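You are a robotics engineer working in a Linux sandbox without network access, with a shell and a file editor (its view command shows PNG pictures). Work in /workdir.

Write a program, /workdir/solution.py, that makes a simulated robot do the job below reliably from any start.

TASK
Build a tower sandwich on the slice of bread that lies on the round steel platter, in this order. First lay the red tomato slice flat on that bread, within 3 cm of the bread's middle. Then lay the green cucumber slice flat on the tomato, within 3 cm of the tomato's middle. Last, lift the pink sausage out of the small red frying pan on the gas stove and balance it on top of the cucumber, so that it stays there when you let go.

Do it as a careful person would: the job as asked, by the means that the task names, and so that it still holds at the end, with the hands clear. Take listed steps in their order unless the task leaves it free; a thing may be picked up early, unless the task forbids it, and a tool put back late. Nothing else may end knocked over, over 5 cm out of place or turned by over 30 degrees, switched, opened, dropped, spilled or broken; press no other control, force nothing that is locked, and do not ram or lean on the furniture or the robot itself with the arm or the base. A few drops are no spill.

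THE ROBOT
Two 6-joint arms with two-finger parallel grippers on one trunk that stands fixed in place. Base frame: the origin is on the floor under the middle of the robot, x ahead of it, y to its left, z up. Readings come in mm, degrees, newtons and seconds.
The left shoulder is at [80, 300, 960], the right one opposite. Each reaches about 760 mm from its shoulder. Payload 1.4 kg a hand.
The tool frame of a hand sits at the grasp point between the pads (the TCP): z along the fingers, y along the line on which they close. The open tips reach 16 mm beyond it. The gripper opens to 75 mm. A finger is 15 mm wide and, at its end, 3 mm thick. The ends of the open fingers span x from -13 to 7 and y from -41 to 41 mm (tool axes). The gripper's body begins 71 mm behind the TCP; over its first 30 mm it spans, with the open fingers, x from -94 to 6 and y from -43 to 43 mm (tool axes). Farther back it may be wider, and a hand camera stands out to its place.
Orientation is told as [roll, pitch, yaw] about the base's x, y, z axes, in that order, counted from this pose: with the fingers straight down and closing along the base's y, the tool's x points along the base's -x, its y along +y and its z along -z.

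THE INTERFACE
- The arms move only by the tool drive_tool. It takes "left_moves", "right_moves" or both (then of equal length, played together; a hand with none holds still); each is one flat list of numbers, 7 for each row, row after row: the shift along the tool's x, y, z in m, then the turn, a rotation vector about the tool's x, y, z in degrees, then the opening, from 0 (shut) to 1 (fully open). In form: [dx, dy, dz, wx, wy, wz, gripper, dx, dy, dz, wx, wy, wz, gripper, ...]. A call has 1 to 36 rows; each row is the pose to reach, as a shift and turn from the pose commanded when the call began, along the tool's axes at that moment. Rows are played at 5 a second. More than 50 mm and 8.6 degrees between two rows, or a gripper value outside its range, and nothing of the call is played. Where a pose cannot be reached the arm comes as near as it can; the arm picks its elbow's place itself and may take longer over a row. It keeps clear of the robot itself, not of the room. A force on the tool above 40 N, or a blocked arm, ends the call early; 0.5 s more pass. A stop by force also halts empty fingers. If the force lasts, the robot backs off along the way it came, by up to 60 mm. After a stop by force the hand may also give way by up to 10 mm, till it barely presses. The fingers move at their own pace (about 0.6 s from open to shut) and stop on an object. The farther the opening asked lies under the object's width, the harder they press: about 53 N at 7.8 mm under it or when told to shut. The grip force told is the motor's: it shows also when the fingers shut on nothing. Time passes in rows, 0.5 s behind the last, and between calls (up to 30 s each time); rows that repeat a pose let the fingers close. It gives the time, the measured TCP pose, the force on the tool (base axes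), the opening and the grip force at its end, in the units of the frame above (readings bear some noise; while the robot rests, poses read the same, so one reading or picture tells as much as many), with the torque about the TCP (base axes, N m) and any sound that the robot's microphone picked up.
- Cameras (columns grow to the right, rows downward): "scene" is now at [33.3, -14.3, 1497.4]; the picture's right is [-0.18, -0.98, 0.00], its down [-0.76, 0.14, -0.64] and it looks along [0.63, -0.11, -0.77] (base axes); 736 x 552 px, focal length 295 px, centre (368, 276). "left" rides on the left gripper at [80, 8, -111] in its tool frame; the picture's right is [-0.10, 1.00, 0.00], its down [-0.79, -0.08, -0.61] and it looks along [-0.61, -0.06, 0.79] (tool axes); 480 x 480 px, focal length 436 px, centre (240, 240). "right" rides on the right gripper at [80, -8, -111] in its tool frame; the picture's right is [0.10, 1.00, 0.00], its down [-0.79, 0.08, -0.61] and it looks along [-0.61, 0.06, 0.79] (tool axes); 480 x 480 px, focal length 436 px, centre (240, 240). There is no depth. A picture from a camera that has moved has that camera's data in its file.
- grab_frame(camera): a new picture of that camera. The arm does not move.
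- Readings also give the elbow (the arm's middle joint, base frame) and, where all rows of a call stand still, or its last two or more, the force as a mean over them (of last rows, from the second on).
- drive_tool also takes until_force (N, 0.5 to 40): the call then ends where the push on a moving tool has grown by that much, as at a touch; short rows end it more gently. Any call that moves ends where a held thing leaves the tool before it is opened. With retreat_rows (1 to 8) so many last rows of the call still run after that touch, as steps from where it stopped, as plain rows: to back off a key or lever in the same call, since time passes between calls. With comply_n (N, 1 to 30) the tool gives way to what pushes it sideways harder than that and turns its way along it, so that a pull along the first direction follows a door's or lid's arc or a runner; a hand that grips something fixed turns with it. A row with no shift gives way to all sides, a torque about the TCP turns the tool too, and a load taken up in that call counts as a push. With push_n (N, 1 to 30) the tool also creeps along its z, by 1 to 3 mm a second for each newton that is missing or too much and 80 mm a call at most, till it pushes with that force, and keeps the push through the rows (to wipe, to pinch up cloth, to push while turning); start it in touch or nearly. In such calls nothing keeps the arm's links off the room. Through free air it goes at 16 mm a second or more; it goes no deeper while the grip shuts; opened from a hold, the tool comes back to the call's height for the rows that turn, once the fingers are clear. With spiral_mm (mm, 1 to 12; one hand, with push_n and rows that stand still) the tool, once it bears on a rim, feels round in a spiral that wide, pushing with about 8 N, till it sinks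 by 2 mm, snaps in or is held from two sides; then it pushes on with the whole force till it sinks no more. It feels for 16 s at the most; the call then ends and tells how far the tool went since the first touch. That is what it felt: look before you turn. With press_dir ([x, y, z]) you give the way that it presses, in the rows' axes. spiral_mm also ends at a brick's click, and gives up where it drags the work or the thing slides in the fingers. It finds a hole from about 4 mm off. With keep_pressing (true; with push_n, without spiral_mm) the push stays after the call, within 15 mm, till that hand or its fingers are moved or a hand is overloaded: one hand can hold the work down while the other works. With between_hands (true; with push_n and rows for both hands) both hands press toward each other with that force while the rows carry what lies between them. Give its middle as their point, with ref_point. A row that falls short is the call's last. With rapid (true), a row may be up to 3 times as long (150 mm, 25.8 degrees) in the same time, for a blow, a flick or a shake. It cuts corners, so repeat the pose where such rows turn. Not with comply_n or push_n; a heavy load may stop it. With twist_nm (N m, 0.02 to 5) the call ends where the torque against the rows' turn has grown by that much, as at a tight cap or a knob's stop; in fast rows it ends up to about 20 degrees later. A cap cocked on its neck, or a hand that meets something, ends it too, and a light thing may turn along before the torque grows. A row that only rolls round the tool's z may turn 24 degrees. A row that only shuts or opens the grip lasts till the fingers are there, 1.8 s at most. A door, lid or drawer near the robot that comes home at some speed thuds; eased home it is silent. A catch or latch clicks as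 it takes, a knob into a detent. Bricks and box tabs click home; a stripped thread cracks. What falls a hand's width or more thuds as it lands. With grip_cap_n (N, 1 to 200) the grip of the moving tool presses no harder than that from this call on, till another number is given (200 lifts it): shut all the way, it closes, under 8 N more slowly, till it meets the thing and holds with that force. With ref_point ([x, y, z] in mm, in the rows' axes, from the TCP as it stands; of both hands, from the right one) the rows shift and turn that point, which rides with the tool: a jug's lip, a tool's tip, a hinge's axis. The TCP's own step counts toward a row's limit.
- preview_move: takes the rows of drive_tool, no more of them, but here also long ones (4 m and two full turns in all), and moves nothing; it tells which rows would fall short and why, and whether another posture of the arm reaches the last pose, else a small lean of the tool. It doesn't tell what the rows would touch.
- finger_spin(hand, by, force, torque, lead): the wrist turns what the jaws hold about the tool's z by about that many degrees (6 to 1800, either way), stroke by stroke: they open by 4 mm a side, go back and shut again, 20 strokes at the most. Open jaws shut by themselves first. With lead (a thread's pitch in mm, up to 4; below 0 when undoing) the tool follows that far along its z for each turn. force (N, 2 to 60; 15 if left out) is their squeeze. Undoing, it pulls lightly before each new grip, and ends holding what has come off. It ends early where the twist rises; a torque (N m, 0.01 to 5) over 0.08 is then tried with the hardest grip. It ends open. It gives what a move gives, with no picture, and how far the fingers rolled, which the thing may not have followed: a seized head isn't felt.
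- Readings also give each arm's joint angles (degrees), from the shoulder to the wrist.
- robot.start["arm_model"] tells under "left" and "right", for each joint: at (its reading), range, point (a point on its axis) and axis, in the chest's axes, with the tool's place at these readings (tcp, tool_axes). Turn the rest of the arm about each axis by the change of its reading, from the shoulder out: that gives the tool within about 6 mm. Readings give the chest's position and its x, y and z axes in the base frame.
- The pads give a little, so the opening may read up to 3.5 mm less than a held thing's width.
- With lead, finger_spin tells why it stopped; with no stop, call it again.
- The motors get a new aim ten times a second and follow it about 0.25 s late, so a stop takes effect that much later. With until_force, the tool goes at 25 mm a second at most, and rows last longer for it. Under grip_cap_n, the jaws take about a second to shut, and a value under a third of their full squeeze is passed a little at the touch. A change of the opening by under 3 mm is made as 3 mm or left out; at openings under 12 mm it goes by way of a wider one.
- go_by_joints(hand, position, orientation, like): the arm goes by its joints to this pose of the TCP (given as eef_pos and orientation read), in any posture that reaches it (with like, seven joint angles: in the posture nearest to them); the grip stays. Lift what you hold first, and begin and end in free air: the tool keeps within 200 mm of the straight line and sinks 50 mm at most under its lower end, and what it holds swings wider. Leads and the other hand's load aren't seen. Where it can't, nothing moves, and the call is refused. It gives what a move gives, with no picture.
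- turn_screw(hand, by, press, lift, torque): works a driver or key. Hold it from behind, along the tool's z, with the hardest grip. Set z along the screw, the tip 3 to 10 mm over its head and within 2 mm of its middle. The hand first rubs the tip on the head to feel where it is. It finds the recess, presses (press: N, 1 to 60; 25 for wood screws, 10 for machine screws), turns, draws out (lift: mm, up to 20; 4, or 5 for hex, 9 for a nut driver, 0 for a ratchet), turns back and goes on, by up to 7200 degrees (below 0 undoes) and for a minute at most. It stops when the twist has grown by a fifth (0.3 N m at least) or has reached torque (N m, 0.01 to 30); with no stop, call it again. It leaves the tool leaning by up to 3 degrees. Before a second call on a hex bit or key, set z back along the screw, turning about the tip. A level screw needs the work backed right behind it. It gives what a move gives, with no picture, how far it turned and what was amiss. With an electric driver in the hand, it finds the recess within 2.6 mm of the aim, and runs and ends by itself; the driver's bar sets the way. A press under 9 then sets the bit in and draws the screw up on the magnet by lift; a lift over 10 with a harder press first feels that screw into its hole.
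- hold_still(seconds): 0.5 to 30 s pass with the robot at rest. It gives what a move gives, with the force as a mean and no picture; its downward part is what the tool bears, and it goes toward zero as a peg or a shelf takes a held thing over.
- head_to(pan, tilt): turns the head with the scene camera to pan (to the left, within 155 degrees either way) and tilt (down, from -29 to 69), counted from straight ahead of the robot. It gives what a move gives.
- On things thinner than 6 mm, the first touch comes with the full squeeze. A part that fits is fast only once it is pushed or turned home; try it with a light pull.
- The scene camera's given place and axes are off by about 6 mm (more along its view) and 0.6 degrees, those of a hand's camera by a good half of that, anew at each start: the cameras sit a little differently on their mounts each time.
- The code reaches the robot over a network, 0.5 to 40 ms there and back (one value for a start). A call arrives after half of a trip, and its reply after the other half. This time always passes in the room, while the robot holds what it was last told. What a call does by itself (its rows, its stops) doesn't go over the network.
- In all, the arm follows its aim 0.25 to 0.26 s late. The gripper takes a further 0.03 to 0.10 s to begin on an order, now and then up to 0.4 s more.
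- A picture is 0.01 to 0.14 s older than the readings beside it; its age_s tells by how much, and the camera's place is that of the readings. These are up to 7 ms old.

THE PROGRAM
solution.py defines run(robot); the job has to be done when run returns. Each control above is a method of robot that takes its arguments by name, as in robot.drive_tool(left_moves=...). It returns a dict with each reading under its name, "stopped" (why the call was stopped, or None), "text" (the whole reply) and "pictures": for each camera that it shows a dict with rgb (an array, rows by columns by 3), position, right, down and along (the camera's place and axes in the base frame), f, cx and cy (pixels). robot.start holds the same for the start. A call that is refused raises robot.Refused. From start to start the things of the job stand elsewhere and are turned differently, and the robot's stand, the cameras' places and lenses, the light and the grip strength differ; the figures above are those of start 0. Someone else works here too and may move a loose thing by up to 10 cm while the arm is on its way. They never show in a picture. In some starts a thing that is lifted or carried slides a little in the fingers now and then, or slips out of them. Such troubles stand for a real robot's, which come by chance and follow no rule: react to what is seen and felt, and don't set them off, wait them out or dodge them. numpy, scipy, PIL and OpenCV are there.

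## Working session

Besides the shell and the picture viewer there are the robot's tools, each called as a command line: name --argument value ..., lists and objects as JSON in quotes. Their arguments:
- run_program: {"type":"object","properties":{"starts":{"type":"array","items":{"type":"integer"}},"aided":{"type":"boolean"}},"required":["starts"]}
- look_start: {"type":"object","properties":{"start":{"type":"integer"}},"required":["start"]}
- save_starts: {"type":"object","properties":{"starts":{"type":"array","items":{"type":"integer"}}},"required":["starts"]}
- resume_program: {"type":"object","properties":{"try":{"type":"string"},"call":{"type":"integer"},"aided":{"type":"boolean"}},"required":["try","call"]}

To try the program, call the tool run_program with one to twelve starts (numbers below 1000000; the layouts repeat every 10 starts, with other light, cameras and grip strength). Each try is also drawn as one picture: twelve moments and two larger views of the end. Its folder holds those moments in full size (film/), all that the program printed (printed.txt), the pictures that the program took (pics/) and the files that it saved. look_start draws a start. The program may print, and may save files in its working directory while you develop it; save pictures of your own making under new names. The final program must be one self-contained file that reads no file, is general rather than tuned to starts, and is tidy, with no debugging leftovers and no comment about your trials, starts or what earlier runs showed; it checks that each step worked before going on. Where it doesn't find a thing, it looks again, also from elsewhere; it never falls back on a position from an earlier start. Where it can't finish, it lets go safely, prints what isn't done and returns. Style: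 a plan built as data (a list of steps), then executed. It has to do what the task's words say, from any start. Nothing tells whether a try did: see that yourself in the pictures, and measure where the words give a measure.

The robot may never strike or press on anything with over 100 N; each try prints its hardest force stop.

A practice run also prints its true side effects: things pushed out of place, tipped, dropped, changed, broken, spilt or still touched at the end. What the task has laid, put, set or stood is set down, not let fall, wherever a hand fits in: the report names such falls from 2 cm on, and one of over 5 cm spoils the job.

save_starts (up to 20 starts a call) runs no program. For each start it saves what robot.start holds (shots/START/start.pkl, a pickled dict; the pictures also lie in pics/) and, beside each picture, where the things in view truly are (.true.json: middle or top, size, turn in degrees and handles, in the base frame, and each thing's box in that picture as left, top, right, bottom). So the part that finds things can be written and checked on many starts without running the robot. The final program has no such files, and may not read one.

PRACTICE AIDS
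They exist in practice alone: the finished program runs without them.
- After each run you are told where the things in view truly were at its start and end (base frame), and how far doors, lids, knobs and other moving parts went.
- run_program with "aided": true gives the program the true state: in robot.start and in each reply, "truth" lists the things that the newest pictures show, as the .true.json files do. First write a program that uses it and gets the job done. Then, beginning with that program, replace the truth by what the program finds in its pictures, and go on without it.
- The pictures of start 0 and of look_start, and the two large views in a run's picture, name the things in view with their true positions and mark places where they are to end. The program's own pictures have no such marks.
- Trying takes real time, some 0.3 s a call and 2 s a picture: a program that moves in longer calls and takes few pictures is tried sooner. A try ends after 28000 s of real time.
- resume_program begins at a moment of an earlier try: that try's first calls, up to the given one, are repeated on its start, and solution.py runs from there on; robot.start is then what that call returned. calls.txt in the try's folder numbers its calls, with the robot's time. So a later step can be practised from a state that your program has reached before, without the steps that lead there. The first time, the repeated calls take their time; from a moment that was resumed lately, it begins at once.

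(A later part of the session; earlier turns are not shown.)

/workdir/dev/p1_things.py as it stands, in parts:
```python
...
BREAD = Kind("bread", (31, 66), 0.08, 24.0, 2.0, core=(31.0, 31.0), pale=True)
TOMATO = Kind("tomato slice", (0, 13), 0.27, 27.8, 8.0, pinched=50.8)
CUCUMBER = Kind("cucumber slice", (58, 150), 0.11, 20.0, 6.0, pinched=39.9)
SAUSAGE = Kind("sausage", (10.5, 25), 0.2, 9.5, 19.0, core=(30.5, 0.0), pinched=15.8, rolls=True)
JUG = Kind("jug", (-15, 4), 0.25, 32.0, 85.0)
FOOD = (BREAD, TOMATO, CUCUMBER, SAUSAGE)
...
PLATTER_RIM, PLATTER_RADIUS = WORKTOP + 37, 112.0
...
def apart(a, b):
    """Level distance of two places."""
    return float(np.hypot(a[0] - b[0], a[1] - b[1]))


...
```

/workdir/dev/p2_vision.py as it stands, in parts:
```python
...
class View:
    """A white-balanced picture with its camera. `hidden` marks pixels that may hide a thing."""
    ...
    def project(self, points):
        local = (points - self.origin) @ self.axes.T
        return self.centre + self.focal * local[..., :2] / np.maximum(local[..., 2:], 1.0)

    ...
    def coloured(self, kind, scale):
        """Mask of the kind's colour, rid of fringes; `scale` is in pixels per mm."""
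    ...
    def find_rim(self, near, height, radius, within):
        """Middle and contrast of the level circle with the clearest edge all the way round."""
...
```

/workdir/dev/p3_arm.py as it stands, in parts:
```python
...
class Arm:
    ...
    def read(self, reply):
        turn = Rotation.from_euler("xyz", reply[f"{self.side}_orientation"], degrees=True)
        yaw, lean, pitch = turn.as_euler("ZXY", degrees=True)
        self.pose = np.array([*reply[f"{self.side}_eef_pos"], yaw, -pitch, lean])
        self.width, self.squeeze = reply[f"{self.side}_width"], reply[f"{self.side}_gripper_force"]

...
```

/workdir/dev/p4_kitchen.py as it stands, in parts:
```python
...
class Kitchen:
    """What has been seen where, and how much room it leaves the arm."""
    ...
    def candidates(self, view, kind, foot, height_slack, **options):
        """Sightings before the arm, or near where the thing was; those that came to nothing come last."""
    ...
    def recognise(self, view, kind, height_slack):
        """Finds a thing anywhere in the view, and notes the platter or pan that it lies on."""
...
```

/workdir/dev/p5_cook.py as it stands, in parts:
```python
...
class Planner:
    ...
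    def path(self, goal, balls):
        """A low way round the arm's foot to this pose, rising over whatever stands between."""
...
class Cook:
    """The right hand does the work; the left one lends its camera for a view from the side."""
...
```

View /workdir/view/a.png

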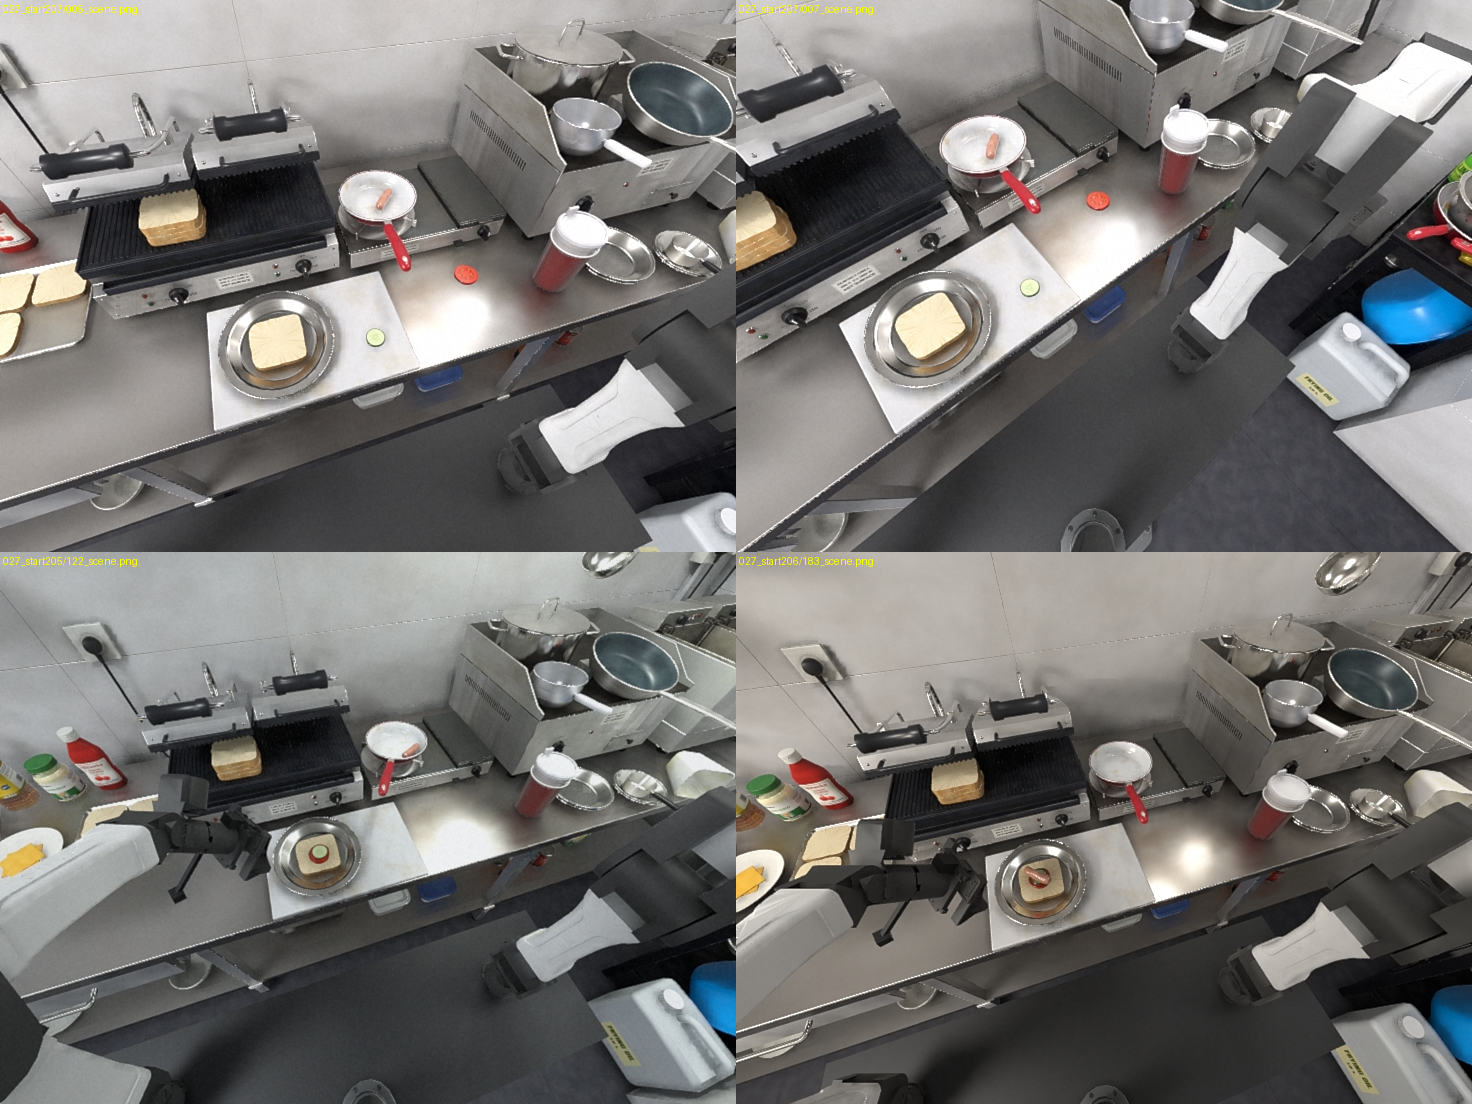

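View /workdir/view/b.png

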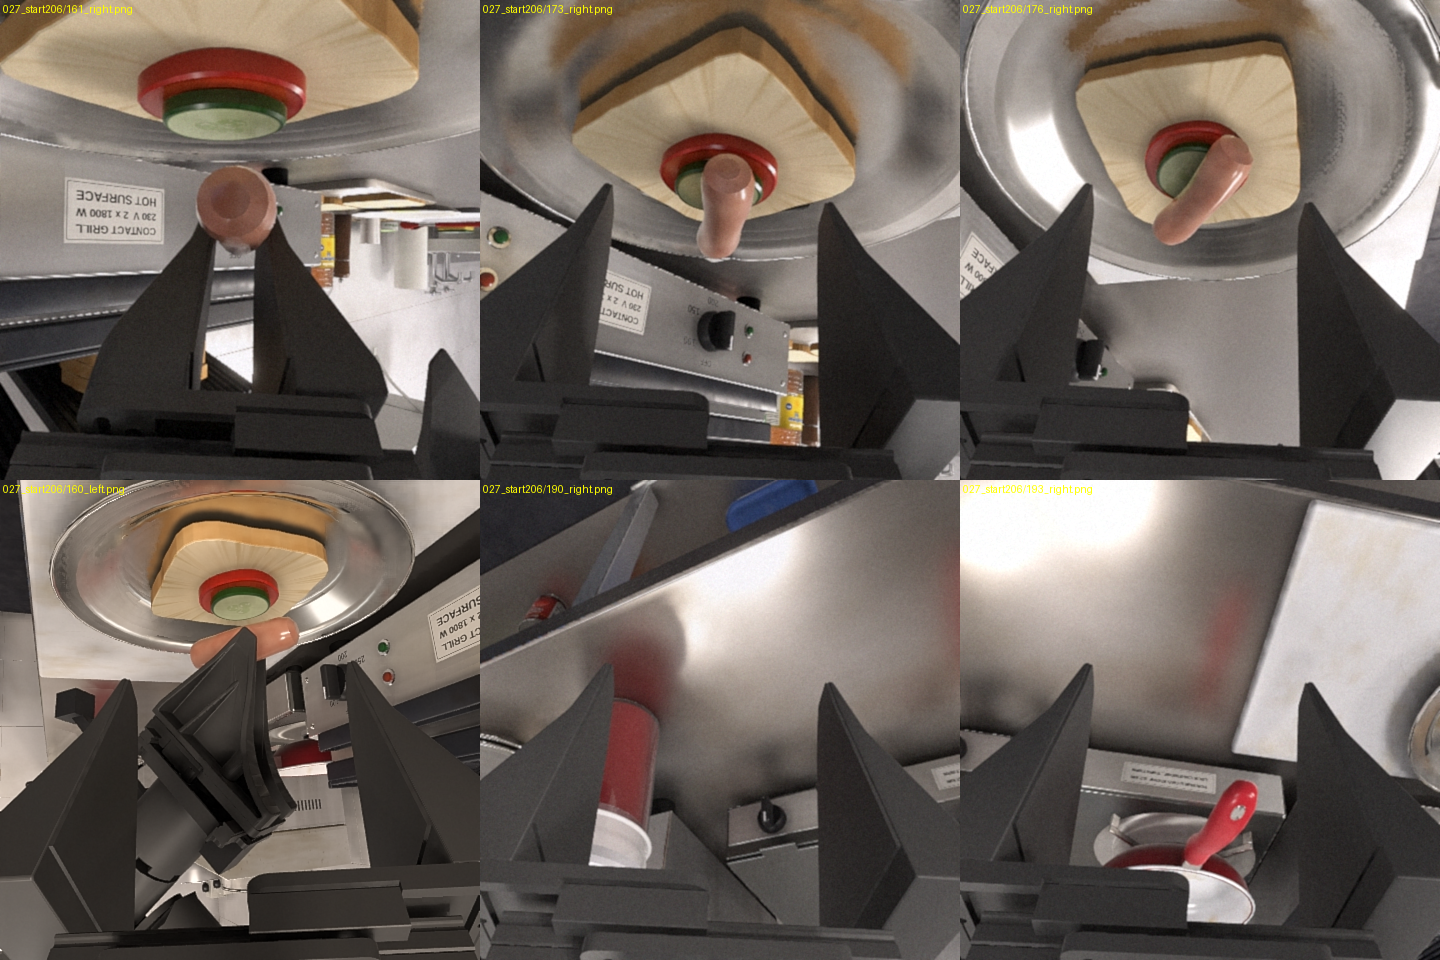

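```bash
cd /workdir/dev; cat > off.py <<'E'
import pickle,json,time,sys,glob
from PIL import Image
exec(''.join(open('/workdir/dev/'+f).read() for f in ('p1_things.py','p2_vision.py','p3_arm.py','p4_kitchen.py','p5_cook.py')))
np.set_printoptions(suppress=True,precision=1,linewidth=220)
class R: pass
def pic(run,name):
    f=f'/workdir/runs/{run}/pics/{name}'
    p=json.load(open(f+'.json')); p['rgb']=np.array(Image.open(f+'.png').convert('RGB')); return p
def cook(s):
    r=R(); r.start=pickle.load(open(f'/workdir/shots/{s%10}/start.pkl','rb')); return Cook(r)
E
cat > a2.py <<'E'
exec(open('off.py').read())
c=cook(207)
for n in ('005_scene','007_scene','013_scene'):
    v=View(pic('027_start207',n))
    for s in c.kitchen.candidates(v,BREAD,828,3): print('  cand',s.middle,s.match,v.find_rim(s.middle,PLATTER_RIM,PLATTER_RADIUS,40))
    for k in (*FOOD,JUG):
        if k in c.things: continue
        s=c.kitchen.recognise(v,k,3)
        print(n,k.name,s and (s.middle,s.match))
        if s: c.things[k]=s
print(c.kitchen.platter,c.kitchen.pan)
E
python3 a2.py; cat ../shots/7/pics/000_scene.true.json | head -c 1500
```

```text
  cand [ 499.9 -771.6  829. ] 0.8888888888888888 (array([ 471.9, -755.6,  837. ]), np.float32(0.03833893))
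005_scene bread None
005_scene tomato slice (array([ 470.6, -415.2,  811.1]), np.float64(1.0))
005_scene cucumber slice (array([ 375.9, -153.2,  810. ]), np.float64(1.0))
005_scene sausage (array([ 689.7, -279.6,  902.5]), np.float64(1.0))
005_scene jug (array([ 396.7, -598.1,  849.5]), np.float64(0.8888888888888888))
  cand [ 513.9 -773.1  829.1] 0.8333333333333334 (array([ 541.9, -793.1,  837. ]), np.float32(0.0339355))
  cand [430.8  40.9 829.2] 0.6666666666666666 (array([426.8,  24.9, 837. ]), np.float32(0.2063053))
  cand [ 796.2 -260.   828.9] 0.5 (array([ 808.2, -296. ,  837. ]), np.float32(0.32644862))
007_scene bread (array([ 796.2, -260. ,  828.9]), np.float64(0.5))
[ 808.2 -296.   837. ] [ 681.7 -259.6  930. ]
{"time_s": 0.0, "things": [{"name": "slice of tomato", "centre": [473.0, -439.0, 804.0], "size": [58.0, 58.0, 8.0], "yaw": 19.0, "tilt": 0, "foot_top_z": [800.0, 808.0], "box": [539, 276, 567, 299]}, {"name": "slice of bread", "centre": [418.0, 23.0, 824.0], "corners": [[369.0, -24.0, 827.0], [466.0, -25.0, 827.0], [464.0, 70.0, 824.0], [373.0, 71.0, 825.0]], "top_z": 830.0, "box": [319, 289, 371, 337]}, {"name": "slice of cucumber", "centre": [370.0, -170.0, 817.0], "size": [42.0, 42.0, 6.0], "yaw": 180.0, "tilt": 0, "foot_top_z": [814.0, 820.0], "box": [432, 321, 452, 340]}, {"name": "sausage", "centre": [688.0, -298.0, 903.0], "corners": [[708.0, -328.0, 906.0], [718.0, -315.0, 902.0], [668.0, -270.0, 901.0], [656.0, -282.0, 906.0]], "top_z": 914.0}, {"name": "steel platter", "centre": [418.0, 25.0, 825.0], "size": [241.0, 222.0, 23.0], "yaw": 180.0, "tilt": 0, "foot_top_z": [814.0, 837.0], "box": [295, 264, 401, 366]}, {"name": "chopping board", "centre": [413.0, -38.0, 807.0], "size": [260.0, 400.0, 14.0], "yaw": 180.0, "tilt": 0, "foot_top_z": [800.0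, 814.0], "box": [274, 265, 483, 382]}, {"name": "drip tray", "centre": [579.0, 96.0, 915.0], "size": [24.0, 440.0, 20.0], "yaw": 180.0, "tilt": 0, "foot_top_z": [905.0, 925.0], "box": [355, 216, 413, 232]}, {"name": "right press dial", "centre": [561.0, -65.0, 864.0], "handles": [[552.0, -65.0, 864.0]], "moves": "turns", "axis": [1.0, 0.0, 0.0], "pivot": [572.0, -65.0, 864.0], "now": 0.0, "shut_open": [0.0, 240.0], "box": [
```

```bash
cd /workdir/dev; cat > a2.py <<'E'
exec(open('off.py').read())
c=cook(207); out=[]
for n in ('005_scene','007_scene'):
    p=pic('027_start207',n); v=View(p)
    g=np.array([418,25,829.]); sc=v.focal/np.linalg.norm(g-v.origin); m=v.coloured(BREAD,sc)
    u=v.project(g).astype(int); sl=np.s_[u[1]-70:u[1]+70,u[0]-70:u[0]+70]
    col=((v.hue>31)&(v.hue<66)&(v.saturation>0.08))
    out.append(np.hstack([p['rgb'][sl],np.dstack([m[sl]*255]*3),np.dstack([col[sl].astype(np.uint8)*255]*3),np.dstack([(v.grey[sl]>225).astype(np.uint8)*255]*3)]))
    print(sc,v.hue[u[1],u[0]],v.saturation[u[1],u[0]],v.value[u[1],u[0]],p['rgb'][u[1],u[0]])
Image.fromarray(np.vstack(out)).resize((1400,700),0).save('../view/a.png')
E
python3 a2.py
```

```text
0.4679306026379449 45.12329 0.18542215 0.9698207 [252 236 200]
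0.4656104342962428 45.044983 0.18065171 0.9876304 [255 241 206]
```

View /workdir/view/a.png

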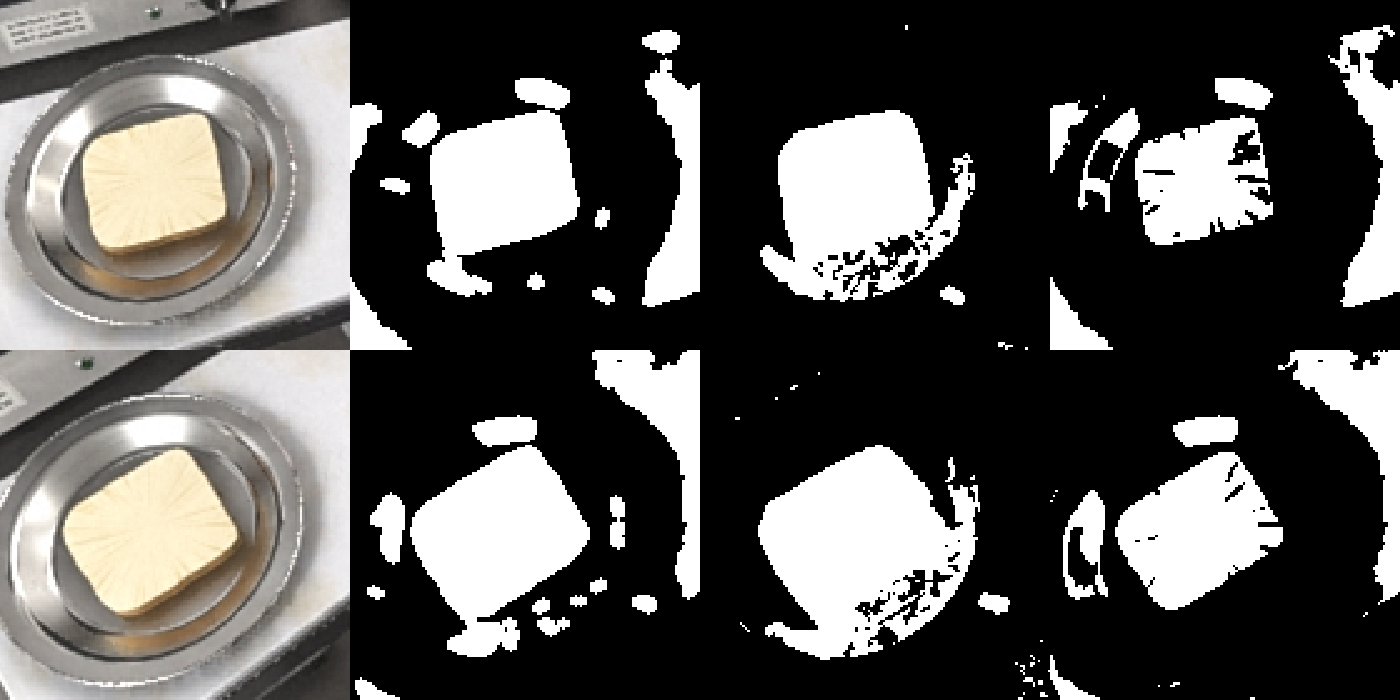

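save_starts --starts '[300,301,302,303,304,305,306,307,308,309,310,311,312,313,314,315,316,317,318,319]'

```text
shots/300: start.pkl, pics/000_scene.true.json, pics/000_right.true.json, pics/000_left.true.json
shots/301: start.pkl, pics/000_scene.true.json, pics/000_right.true.json, pics/000_left.true.json
shots/302: start.pkl, pics/000_scene.true.json, pics/000_right.true.json, pics/000_left.true.json
shots/303: start.pkl, pics/000_scene.true.json, pics/000_right.true.json, pics/000_left.true.json
shots/304: start.pkl, pics/000_scene.true.json, pics/000_right.true.json, pics/000_left.true.json
shots/305: start.pkl, pics/000_scene.true.json, pics/000_right.true.json, pics/000_left.true.json
shots/306: start.pkl, pics/000_scene.true.json, pics/000_right.true.json, pics/000_left.true.json
shots/307: start.pkl, pics/000_scene.true.json, pics/000_right.true.json, pics/000_left.true.json
shots/308: start.pkl, pics/000_scene.true.json, pics/000_right.true.json, pics/000_left.true.json
shots/309: start.pkl, pics/000_scene.true.json, pics/000_right.true.json, pics/000_left.true.json
shots/310: start.pkl, pics/000_scene.true.json, pics/000_right.true.json, pics/000_left.true.json
shots/311: start.pkl, pics/000_scene.true.json, pics/000_right.true.json, pics/000_left.true.json
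shots/312: start.pkl, pics/000_scene.true.json, pics/000_right.true.json, pics/000_left.true.json
shots/313: start.pkl, pics/000_scene.true.json, pics/000_right.true.json, pics/000_left.true.json
shots/314: start.pkl, pics/000_scene.true.json, pics/000_right.true.json, pics/000_left.true.json
shots/315: start.pkl, pics/000_scene.true.json, pics/000_right.true.json, pics/000_left.true.json
shots/316: start.pkl, pics/000_scene.true.json, pics/000_right.true.json, pics/000_left.true.json
shots/317: start.pkl, pics/000_scene.true.json, pics/000_right.true.json, pics/000_left.true.json
shots/318: start.pkl, pics/000_scene.true.json, pics/000_right.true.json, pics/000_left.true.json
shots/319: start.pkl, pics/000_scene.true.json, pics/000_right.true.json, pics/000_left.true.json
```

```bash
cd /workdir/dev; cat t_scene.py
```

```text
import pickle,json,glob,sys,time
exec(''.join(open(f).read() for f in ('p1_things.py','p2_vision.py','p3_arm.py','p4_kitchen.py')))
np.set_printoptions(suppress=True,precision=0,linewidth=220)
NM={TOMATO:'slice of tomato',CUCUMBER:'slice of cucumber',SAUSAGE:'sausage',BREAD:'slice of bread',JUG:'drink jug'}
def test(tag,p,T):
    t0=time.time(); v=View(p); out=[]; K=Kitchen(np.array([60.,-300,0]))
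    for kind,nm in NM.items():
        a=K.recognise(v,kind,3); X=T.get(nm)
        if kind is JUG: X=T['slice of bread']+[-16,-653,31]
        out.append(nm.split()[-1][:3]+('-' if a is None and X is not None else '' if a is None else f"{'' if X is not None else '!'}{(a.middle-(X if X is not None else 0))[:2]}{a.match:.1f}"))
    print(tag,' '.join(out),f'{time.time()-t0:.1f}s')
def tr(things): return {t['name']:np.array(t['centre']) for t in things if not('bread' in t['name'] and (t['centre'][2]>900 or t['centre'][1]>150))}
if __name__=='__main__':
  for s in range(20):
    st=pickle.load(open(f'../shots/{s}/start.pkl','rb')); test(s,st['pictures']['scene'],tr(json.load(open(f'../shots/{s}/pics/000_scene.true.json'))['things']))
  for f in sorted(glob.glob('../runs/004*/log.pkl')):
    r=[r for r in pickle.load(open(f,'rb'))[1:] if 'scene' in r.get('pictures',{})][0]; test(f[12:-8],r['pictures']['scene'],tr(r['truth']))
```

save_starts --starts '[320,321,322,323,324,325,326,327,328,329,330,331,332,333,334,335,336,337,338,339]'

```text
shots/320: start.pkl, pics/000_scene.true.json, pics/000_right.true.json, pics/000_left.true.json
shots/321: start.pkl, pics/000_scene.true.json, pics/000_right.true.json, pics/000_left.true.json
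shots/322: start.pkl, pics/000_scene.true.json, pics/000_right.true.json, pics/000_left.true.json
shots/323: start.pkl, pics/000_scene.true.json, pics/000_right.true.json, pics/000_left.true.json
shots/324: start.pkl, pics/000_scene.true.json, pics/000_right.true.json, pics/000_left.true.json
shots/325: start.pkl, pics/000_scene.true.json, pics/000_right.true.json, pics/000_left.true.json
shots/326: start.pkl, pics/000_scene.true.json, pics/000_right.true.json, pics/000_left.true.json
shots/327: start.pkl, pics/000_scene.true.json, pics/000_right.true.json, pics/000_left.true.json
shots/328: start.pkl, pics/000_scene.true.json, pics/000_right.true.json, pics/000_left.true.json
shots/329: start.pkl, pics/000_scene.true.json, pics/000_right.true.json, pics/000_left.true.json
shots/330: start.pkl, pics/000_scene.true.json, pics/000_right.true.json, pics/000_left.true.json
shots/331: start.pkl, pics/000_scene.true.json, pics/000_right.true.json, pics/000_left.true.json
shots/332: start.pkl, pics/000_scene.true.json, pics/000_right.true.json, pics/000_left.true.json
shots/333: start.pkl, pics/000_scene.true.json, pics/000_right.true.json, pics/000_left.true.json
shots/334: start.pkl, pics/000_scene.true.json, pics/000_right.true.json, pics/000_left.true.json
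shots/335: start.pkl, pics/000_scene.true.json, pics/000_right.true.json, pics/000_left.true.json
shots/336: start.pkl, pics/000_scene.true.json, pics/000_right.true.json, pics/000_left.true.json
shots/337: start.pkl, pics/000_scene.true.json, pics/000_right.true.json, pics/000_left.true.json
shots/338: start.pkl, pics/000_scene.true.json, pics/000_right.true.json, pics/000_left.true.json
shots/339: start.pkl, pics/000_scene.true.json, pics/000_right.true.json, pics/000_left.true.json
```

save_starts --starts '[340,341,342,343,344,345,346,347,348,349,350,351,352,353,354,355,356,357,358,359]'

```text
shots/340: start.pkl, pics/000_scene.true.json, pics/000_right.true.json, pics/000_left.true.json
shots/341: start.pkl, pics/000_scene.true.json, pics/000_right.true.json, pics/000_left.true.json
shots/342: start.pkl, pics/000_scene.true.json, pics/000_right.true.json, pics/000_left.true.json
shots/343: start.pkl, pics/000_scene.true.json, pics/000_right.true.json, pics/000_left.true.json
shots/344: start.pkl, pics/000_scene.true.json, pics/000_right.true.json, pics/000_left.true.json
shots/345: start.pkl, pics/000_scene.true.json, pics/000_right.true.json, pics/000_left.true.json
shots/346: start.pkl, pics/000_scene.true.json, pics/000_right.true.json, pics/000_left.true.json
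shots/347: start.pkl, pics/000_scene.true.json, pics/000_right.true.json, pics/000_left.true.json
shots/348: start.pkl, pics/000_scene.true.json, pics/000_right.true.json, pics/000_left.true.json
shots/349: start.pkl, pics/000_scene.true.json, pics/000_right.true.json, pics/000_left.true.json
shots/350: start.pkl, pics/000_scene.true.json, pics/000_right.true.json, pics/000_left.true.json
shots/351: start.pkl, pics/000_scene.true.json, pics/000_right.true.json, pics/000_left.true.json
shots/352: start.pkl, pics/000_scene.true.json, pics/000_right.true.json, pics/000_left.true.json
shots/353: start.pkl, pics/000_scene.true.json, pics/000_right.true.json, pics/000_left.true.json
shots/354: start.pkl, pics/000_scene.true.json, pics/000_right.true.json, pics/000_left.true.json
shots/355: start.pkl, pics/000_scene.true.json, pics/000_right.true.json, pics/000_left.true.json
shots/356: start.pkl, pics/000_scene.true.json, pics/000_right.true.json, pics/000_left.true.json
shots/357: start.pkl, pics/000_scene.true.json, pics/000_right.true.json, pics/000_left.true.json
shots/358: start.pkl, pics/000_scene.true.json, pics/000_right.true.json, pics/000_left.true.json
shots/359: start.pkl, pics/000_scene.true.json, pics/000_right.true.json, pics/000_left.true.json
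```

save_starts --starts '[360,361,362,363,364,365,366,367,368,369,370,371,372,373,374,375,376,377,378,379]'

```text
shots/360: start.pkl, pics/000_scene.true.json, pics/000_right.true.json, pics/000_left.true.json
shots/361: start.pkl, pics/000_scene.true.json, pics/000_right.true.json, pics/000_left.true.json
shots/362: start.pkl, pics/000_scene.true.json, pics/000_right.true.json, pics/000_left.true.json
shots/363: start.pkl, pics/000_scene.true.json, pics/000_right.true.json, pics/000_left.true.json
shots/364: start.pkl, pics/000_scene.true.json, pics/000_right.true.json, pics/000_left.true.json
shots/365: start.pkl, pics/000_scene.true.json, pics/000_right.true.json, pics/000_left.true.json
shots/366: start.pkl, pics/000_scene.true.json, pics/000_right.true.json, pics/000_left.true.json
shots/367: start.pkl, pics/000_scene.true.json, pics/000_right.true.json, pics/000_left.true.json
shots/368: start.pkl, pics/000_scene.true.json, pics/000_right.true.json, pics/000_left.true.json
shots/369: start.pkl, pics/000_scene.true.json, pics/000_right.true.json, pics/000_left.true.json
shots/370: start.pkl, pics/000_scene.true.json, pics/000_right.true.json, pics/000_left.true.json
shots/371: start.pkl, pics/000_scene.true.json, pics/000_right.true.json, pics/000_left.true.json
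shots/372: start.pkl, pics/000_scene.true.json, pics/000_right.true.json, pics/000_left.true.json
shots/373: start.pkl, pics/000_scene.true.json, pics/000_right.true.json, pics/000_left.true.json
shots/374: start.pkl, pics/000_scene.true.json, pics/000_right.true.json, pics/000_left.true.json
shots/375: start.pkl, pics/000_scene.true.json, pics/000_right.true.json, pics/000_left.true.json
shots/376: start.pkl, pics/000_scene.true.json, pics/000_right.true.json, pics/000_left.true.json
shots/377: start.pkl, pics/000_scene.true.json, pics/000_right.true.json, pics/000_left.true.json
shots/378: start.pkl, pics/000_scene.true.json, pics/000_right.true.json, pics/000_left.true.json
shots/379: start.pkl, pics/000_scene.true.json, pics/000_right.true.json, pics/000_left.true.json
```

```bash
cd /workdir/dev; nproc; free -g | head -2; cat > t_scene2.py <<'E'
import os; os.environ['OMP_NUM_THREADS']=os.environ['OPENBLAS_NUM_THREADS']='1'
exec(open('/workdir/dev/off.py').read())
cv2.setNumThreads(1)
from multiprocessing import Pool
NM={BREAD:'slice of bread',TOMATO:'slice of tomato',CUCUMBER:'slice of cucumber',SAUSAGE:'sausage'}
def tr(things): return {t['name']:np.array(t['centre']) for t in things if not('bread' in t['name'] and (t['centre'][2]>900 or t['centre'][1]>150))}
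def items():
    out=[('shot',s) for s in sorted(map(int,os.listdir('/workdir/shots')))]
    for d in sorted(glob.glob('/workdir/runs/0[2-9]*')):
        fs=sorted(glob.glob(d+'/pics/00[1-9]_scene.png'))
        out+=[(d.split('/')[-1],f.split('/')[-1][:-4]) for f in fs]
    return out
def load(it):
    if it[0]=='shot':
        s=it[1]; return pickle.load(open(f'/workdir/shots/{s}/start.pkl','rb'))['pictures']['scene'],tr(json.load(open(f'/workdir/shots/{s}/pics/000_scene.true.json'))['things'])
    s=int(it[0].split('start')[1])%10
    T={}
    for cam in('right','scene'): T.update(tr(json.load(open(f'/workdir/shots/{s}/pics/000_{cam}.true.json'))['things']))
    return pic(*it),T
def test(it):
    p,T=load(it); v=View(p); K=Kitchen(np.array([60.,-300,0])); out=[]; bad=False
    for kind,nm in NM.items():
        a=K.recognise(v,kind,3); X=T.get(nm)
        if a is None: out.append(nm.split()[-1][:3]+('-MISS' if X is not None else '.')); bad|=X is not None
        elif X is None: out.append(nm.split()[-1][:3]+f'?{a.middle[:2].round()}')
        else:
            e=apart(a.middle,X); out.append(nm.split()[-1][:3]+f' {e:.0f}/{a.match:.2f}'+('WRONG' if e>45 else '')); bad|=e>45
    return it,bad,' '.join(out)
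if __name__=='__main__':
    res=Pool(os.cpu_count()).map(test,items())
    for it,bad,o in res:
        if bad or '-v' in sys.argv: print(it,o)
    print(len(res),'pictures',sum(r[1] for r in res),'bad')
E
time python3 t_scene2.py
```

```text
2
               total        used        free      shared  buff/cache   available
Mem:               3           0           3           0           0           3
('shot', 0) bre 21/0.69 tom-MISS cuc-MISS sau.
('shot', 2) bre 18/1.00 tom 19/0.97 cuc 13/1.00 sau-MISS
('shot', 3) bre 14/1.00 tom 22/0.89 cuc 12/1.00 sau-MISS
('shot', 4) bre-MISS tom 8/1.00 cuc-MISS sau.
('shot', 5) bre-MISS tom 13/1.00 cuc 16/1.00 sau 15/1.00
('shot', 6) bre-MISS tom 12/1.00 cuc 15/1.00 sau.
('shot', 7) bre-MISS tom 8/1.00 cuc 4/1.00 sau-MISS
('shot', 9) bre 10/0.83 tom 251/0.78WRONG cuc 5/1.00 sau-MISS
('shot', 10) bre 19/0.61 tom-MISS cuc-MISS sau.
('shot', 11) bre 11/0.72 tom-MISS cuc 11/1.00 sau-MISS
('shot', 13) bre 7/0.81 tom 13/0.78 cuc 7/1.00 sau-MISS
('shot', 14) bre-MISS tom 3/1.00 cuc 6/1.00 sau 6/1.00
('shot', 15) bre 6/0.81 tom 7/0.78 cuc 8/1.00 sau-MISS
('shot', 17) bre-MISS tom 12/1.00 cuc 7/1.00 sau 12/1.00
('shot', 18) bre 25/0.53 tom 12/1.00 cuc 6/1.00 sau-MISS
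('shot', 19) bre 10/1.00 tom-MISS cuc 11/0.97 sau-MISS
('shot', 301) bre 3/1.00 tom 10/1.00 cuc 5/1.00 sau-MISS
('shot', 303) bre 12/1.00 tom 13/0.72 cuc 11/1.00 sau-MISS
('shot', 304) bre-MISS tom 16/1.00 cuc 17/0.86 sau-MISS
('shot', 305) bre-MISS tom 12/1.00 cuc 13/1.00 sau 11/1.00
('shot', 306) bre-MISS tom 7/0.97 cuc 8/1.00 sau 7/1.00
('shot', 308) bre 11/1.00 tom 19/1.00 cuc 10/1.00 sau-MISS
('shot', 309) bre 11/0.83 tom-MISS cuc 14/1.00 sau-MISS
('shot', 310) bre 7/1.00 tom-MISS cuc-MISS sau.
('shot', 313) bre 2/0.83 tom 12/0.92 cuc 8/1.00 sau-MISS
('shot', 314) bre-MISS tom 13/1.00 cuc 16/1.00 sau 16/1.00
('shot', 315) bre 12/0.72 tom 13/0.89 cuc-MISS sau-MISS
('shot', 316) bre-MISS tom 8/1.00 cuc 13/1.00 sau 9/1.00
('shot', 317) bre-MISS tom 6/1.00 cuc 7/1.00 sau 5/1.00
('shot', 318) bre 5/0.97 tom 5/1.00 cuc 3/1.00 sau-MISS
('shot', 319) bre 5/1.00 tom-MISS cuc 10/1.00 sau-MISS
('shot', 320) bre-MISS tom 8/0.94 cuc 15/1.00 sau-MISS
('shot', 321) bre 10/0.67 tom 20/1.00 cuc 7/1.00 sau-MISS
('shot', 322) bre 6/1.00 tom 9/1.00 cuc 8/1.00 sau-MISS
('shot', 323) bre 8/0.83 tom 18/0.83 cuc 9/1.00 sau-MISS
('shot', 324) bre-MISS tom 9/1.00 cuc 15/1.00 sau 11/1.00
('shot', 326) bre-MISS tom 8/1.00 cuc 16/1.00 sau.
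('shot', 327) bre-MISS tom 10/1.00 cuc 15/1.00 sau.
('shot', 328) bre 7/1.00 tom 9/1.00 cuc 8/1.00 sau-MISS
('shot', 329) bre 11/1.00 tom-MISS cuc 7/1.00 sau-MISS
('shot', 330) bre-MISS tom-MISS cuc 6/1.00 sau 5/1.00
('shot', 331) bre 6/0.75 tom 11/1.00 cuc 6/1.00 sau-MISS
('shot', 333) bre 25/0.53 tom 6/0.75 cuc 8/1.00 sau-MISS
('shot', 334) bre-MISS tom 8/1.00 cuc 1/1.00 sau 3/1.00
('shot', 336) bre-MISS tom 6/1.00 cuc 4/1.00 sau 4/1.00
('shot', 337) bre-MISS tom 15/1.00 cuc 20/1.00 sau.
('shot', 339) bre 1/1.00 tom-MISS cuc 10/1.00 sau-MISS
('shot', 340) bre 10/0.72 tom-MISS cuc 18/1.00 sau 16/1.00
('shot', 341) bre 11/0.72 tom 16/1.00 cuc 8/1.00 sau-MISS
('shot', 342) bre 9/1.00 tom 9/0.81 cuc 12/1.00 sau-MISS
('shot', 343) bre 6/0.78 tom 8/0.92 cuc 12/1.00 sau-MISS
('shot', 344) bre-MISS tom 14/1.00 cuc 4/1.00 sau.
('shot', 345) bre-MISS tom 11/1.00 cuc 19/1.00 sau 15/1.00
('shot', 346) bre 469/0.61WRONG tom 12/1.00 cuc 7/1.00 sau 11/1.00
('shot', 347) bre-MISS tom 5/1.00 cuc 7/1.00 sau 6/1.00
('shot', 348) bre 3/1.00 tom 3/1.00 cuc 6/1.00 sau-MISS
('shot', 349) bre 2/0.69 tom-MISS cuc 2/1.00 sau-MISS
('shot', 350) bre-MISS tom 5/0.81 cuc-MISS sau.
('shot', 351) bre 6/0.58 tom 12/1.00 cuc 2/1.00 sau-MISS
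('shot', 353) bre 6/1.00 tom 5/0.83 cuc 12/1.00 sau-MISS
('shot', 354) bre-MISS tom 2/1.00 cuc 8/1.00 sau 5/1.00
('shot', 355) bre-MISS tom 13/1.00 cuc 14/0.86 sau 19/1.00
('shot', 356) bre-MISS tom 5/0.92 cuc 8/1.00 sau.
('shot', 357) bre-MISS tom 6/1.00 cuc 6/1.00 sau.
('shot', 359) bre 6/1.00 tom-MISS cuc 1/1.00 sau-MISS
('shot', 360) bre 4/1.00 tom-MISS cuc-MISS sau.
('shot', 364) bre-MISS tom 7/1.00 cuc 4/1.00 sau 3/1.00
('shot', 366) bre 466/0.50WRONG tom 9/1.00 cuc 2/1.00 sau 12/1.00
('shot', 368) bre 1/0.97 tom 5/1.00 cuc 5/1.00 sau-MISS
('shot', 369) bre 2/0.83 tom 308/0.72WRONG cuc 10/1.00 sau-MISS
('shot', 370) bre-MISS tom-MISS cuc 3/1.00 sau 8/1.00
('shot', 371) bre 29/0.50 tom 23/1.00 cuc 5/1.00 sau-MISS
('shot', 373) bre 8/1.00 tom 5/0.81 cuc 12/1.00 sau-MISS
('shot', 374) bre-MISS tom 15/1.00 cuc 13/1.00 sau 10/1.00
('shot', 375) bre 13/0.56 tom 6/0.81 cuc 6/1.00 sau-MISS
('shot', 376) bre-MISS tom 15/1.00 cuc 17/1.00 sau 24/1.00
('shot', 377) bre-MISS tom 7/1.00 cuc 7/1.00 sau-MISS
('shot', 378) bre 16/0.92 tom 17/1.00 cuc 15/1.00 sau-MISS
('shot', 379) bre 6/0.97 tom-MISS cuc 8/1.00 sau-MISS
('020_start0', '005_scene') bre-MISS tom-MISS cuc-MISS sau?[ 766. -350.]
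('020_start0', '007_scene') bre-MISS tom-MISS cuc-MISS sau?[ 777. -358.]
('020_start0', '009_scene') bre-MISS tom-MISS cuc-MISS sau?[ 752. -344.]
('021_start0', '005_scene') bre-MISS tom-MISS cuc-MISS sau?[ 766. -350.]
('021_start0', '007_scene') bre-MISS tom-MISS cuc-MISS sau?[ 776. -358.]
('021_start0', '009_scene') bre-MISS tom-MISS cuc-MISS sau?[ 751. -344.]
('022_start110', '005_scene') bre 7/1.00 tom-MISS cuc 4/1.00 sau?[ 726. -348.]
('022_start115', '005_scene') bre-MISS tom 10/1.00 cuc-MISS sau 9/1.00
('022_start115', '007_scene') bre-MISS tom 8/1.00 cuc 5/1.00 sau 6/1.00
('023_start115', '005_scene') bre-MISS tom 9/1.00 cuc-MISS sau 10/1.00
('023_start120', '005_scene') bre 3/1.00 tom-MISS cuc 5/1.00 sau?[ 739. -348.]
('026_start115', '005_scene') bre-MISS tom 10/1.00 cuc-MISS sau 9/1.00
('026_start115', '007_scene') bre-MISS tom 8/1.00 cuc 5/1.00 sau 6/1.00
('026_start120', '005_scene') bre 3/1.00 tom-MISS cuc 5/1.00 sau?[ 738. -347.]
('027_start200', '005_scene') bre 13/1.00 tom-MISS cuc 14/1.00 sau?[ 740. -364.]
('027_start200', '007_scene') bre 14/1.00 tom-MISS cuc 15/1.00 sau?[ 735. -365.]
('027_start200', '009_scene') bre 12/1.00 tom-MISS cuc 10/0.75 sau?[ 742. -361.]
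('027_start207', '005_scene') bre-MISS tom 24/1.00 cuc 18/1.00 sau 18/1.00
('027_start207', '007_scene') bre 472/0.50WRONG tom 19/1.00 cuc 20/1.00 sau 18/1.00
165 pictures 98 bad
real	1m7.022s
user	2m8.406s
sys	0m1.103s
```

```bash
cd /workdir; python3 - <<'E'
import sys; sys.path.insert(0,'dev')
from PIL import Image,ImageDraw
fs=[f'shots/{s}/pics/000_scene.png' for s in (304,305,306,317,320,330,346,350,366,309,308,321,371,333)]+['runs/020_start0/pics/005_scene.png','runs/026_start115/pics/005_scene.png','runs/026_start120/pics/005_scene.png','runs/027_start200/pics/005_scene.png','runs/027_start200/pics/007_scene.png','runs/027_start200/pics/009_scene.png']
S=Image.new('RGB',(400*4,280*5))
for k,f in enumerate(fs):
    im=Image.open(f).convert('RGB').crop((200,140,600,420)); ImageDraw.Draw(im).text((3,3),f[:22],fill=(255,255,0)); S.paste(im,(k%4*400,k//4*280))
S.save('view/a.png')
E
```

```text
(no output)
```

View /workdir/view/a.png

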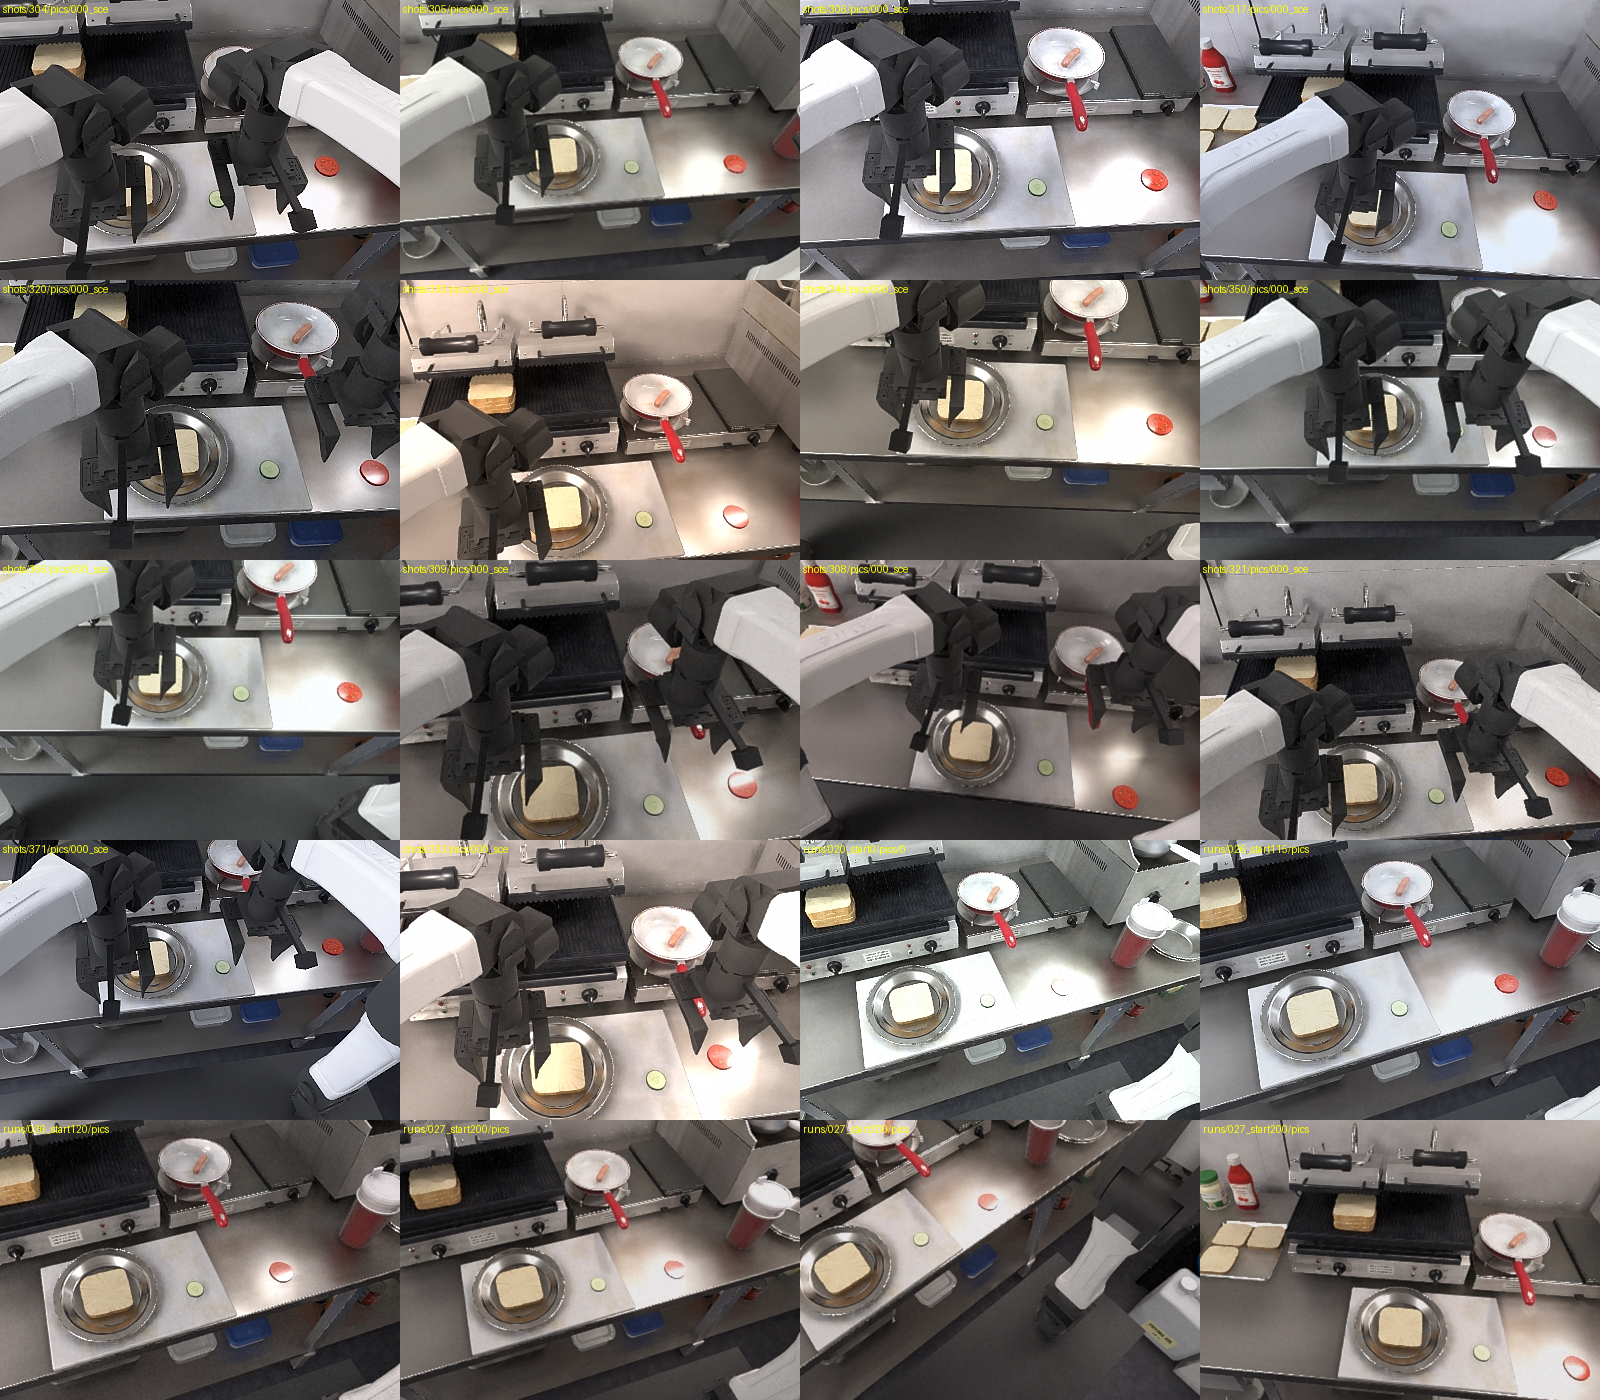

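```bash
cd /workdir; python3 - <<'E'
from PIL import Image,ImageDraw
import glob
fs=[f'runs/027_start205/pics/{n}_scene.png' for n in ('000','005','065','122')]
S=Image.new('RGB',(400*4,280))
for k,f in enumerate(fs):
    im=Image.open(f).convert('RGB').crop((300,130,500,270)).resize((400,280)); ImageDraw.Draw(im).text((3,3),f[-14:],fill=(255,255,0)); S.paste(im,(k%4*400,k//4*280))
S.save('view/a.png')
E
cat dev/t_far.py; sed -n '1,12p;58,66p;116,123p' runs/027_start205/calls.txt | tr '\n' ';'; python3 - <<'E'
import json
for t in json.load(open('/workdir/shots/305/pics/000_scene.true.json'))['things']:
    if any(k in t['name'] for k in('pan','saus','stove','burner','knob')): print(t)
E
```

```text
from t_plan import *
for s,err in ((0,(0,0,0)),(4,(12,4,9)),(4,(20,4,9)),(0,(15,-5,5)),(0,(-6,5,-6)),(0,(22,0,-10)),(7,(0,3,7)),(2,(0,0,0)),(8,(0,0,0))):
    c=world(s,np.array(err,float)); P=c.planner; seen=c.things[SAUSAGE]; a=c.arm; a.width=47; t0=time.time()
    for k in (TOMATO,CUCUMBER): c.things[k]=Sighting(k,np.append(c.things[BREAD].middle[:2],stack_height(k)-k.height/2))
    try:
        g=P.grip(seen,c.top_of(CUCUMBER)); v=P.viewpoint(seen,g[3],c.outline()); a.pose=v; p=P.path(hovering(g,SAUSAGE),c.outline())
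        print(s,err,g,'short',((seen.middle-on_hand(g,pinch_point(g[4])[None])[0])@heading(g[3])).round(),'clear',c.kitchen.clearance(g[None],hand_shape(47),FOOD,floor=0).round(),'view',v,'lay',P.lay(SAUSAGE,c.top_of(CUCUMBER),g,6)[3:],f'{time.time()-t0:.1f}')
    except Trouble as e: print(s,err,e)
1 5.0 s drive_tool;2 8.9 s drive_tool;3 9.9 s head_to;4 10.0 s grab_frame;5 18.1 s drive_tool;6 18.8 s drive_tool;7 23.8 s drive_tool;8 23.9 s grab_frame;9 26.1 s drive_tool;10 26.1 s grab_frame;11 27.0 s drive_tool;12 27.8 s drive_tool;58 85.6 s drive_tool;59 85.6 s grab_frame;60 86.5 s drive_tool;61 87.2 s drive_tool;62 88.0 s drive_tool;63 88.7 s drive_tool;64 89.4 s drive_tool;65 90.1 s drive_tool;66 90.9 s drive_tool;116 145.7 s drive_tool;117 147.0 s drive_tool;118 148.4 s drive_tool;119 150.9 s drive_tool;120 151.9 s head_to;121 151.9 s grab_frame;122 153.1 s drive_tool;123 154.5 s drive_tool;{'name': 'sausage', 'centre': [738.0, -348.0, 903.0], 'corners': [[758.0, -378.0, 906.0], [768.0, -365.0, 902.0], [718.0, -320.0, 901.0], [706.0, -332.0, 906.0]], 'top_z': 914.0, 'box': [447, 193, 463, 210]}
{'name': 'stove knob', 'centre': [604.0, -575.0, 846.0], 'handles': [[596.0, -575.0, 846.0]], 'moves': 'turns', 'axis': [1.0, 0.0, 0.0], 'pivot': [616.0, -575.0, 846.0], 'now': 0.0, 'shut_open': [0.0, 150.0], 'box': [529, 234, 542, 248]}
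```

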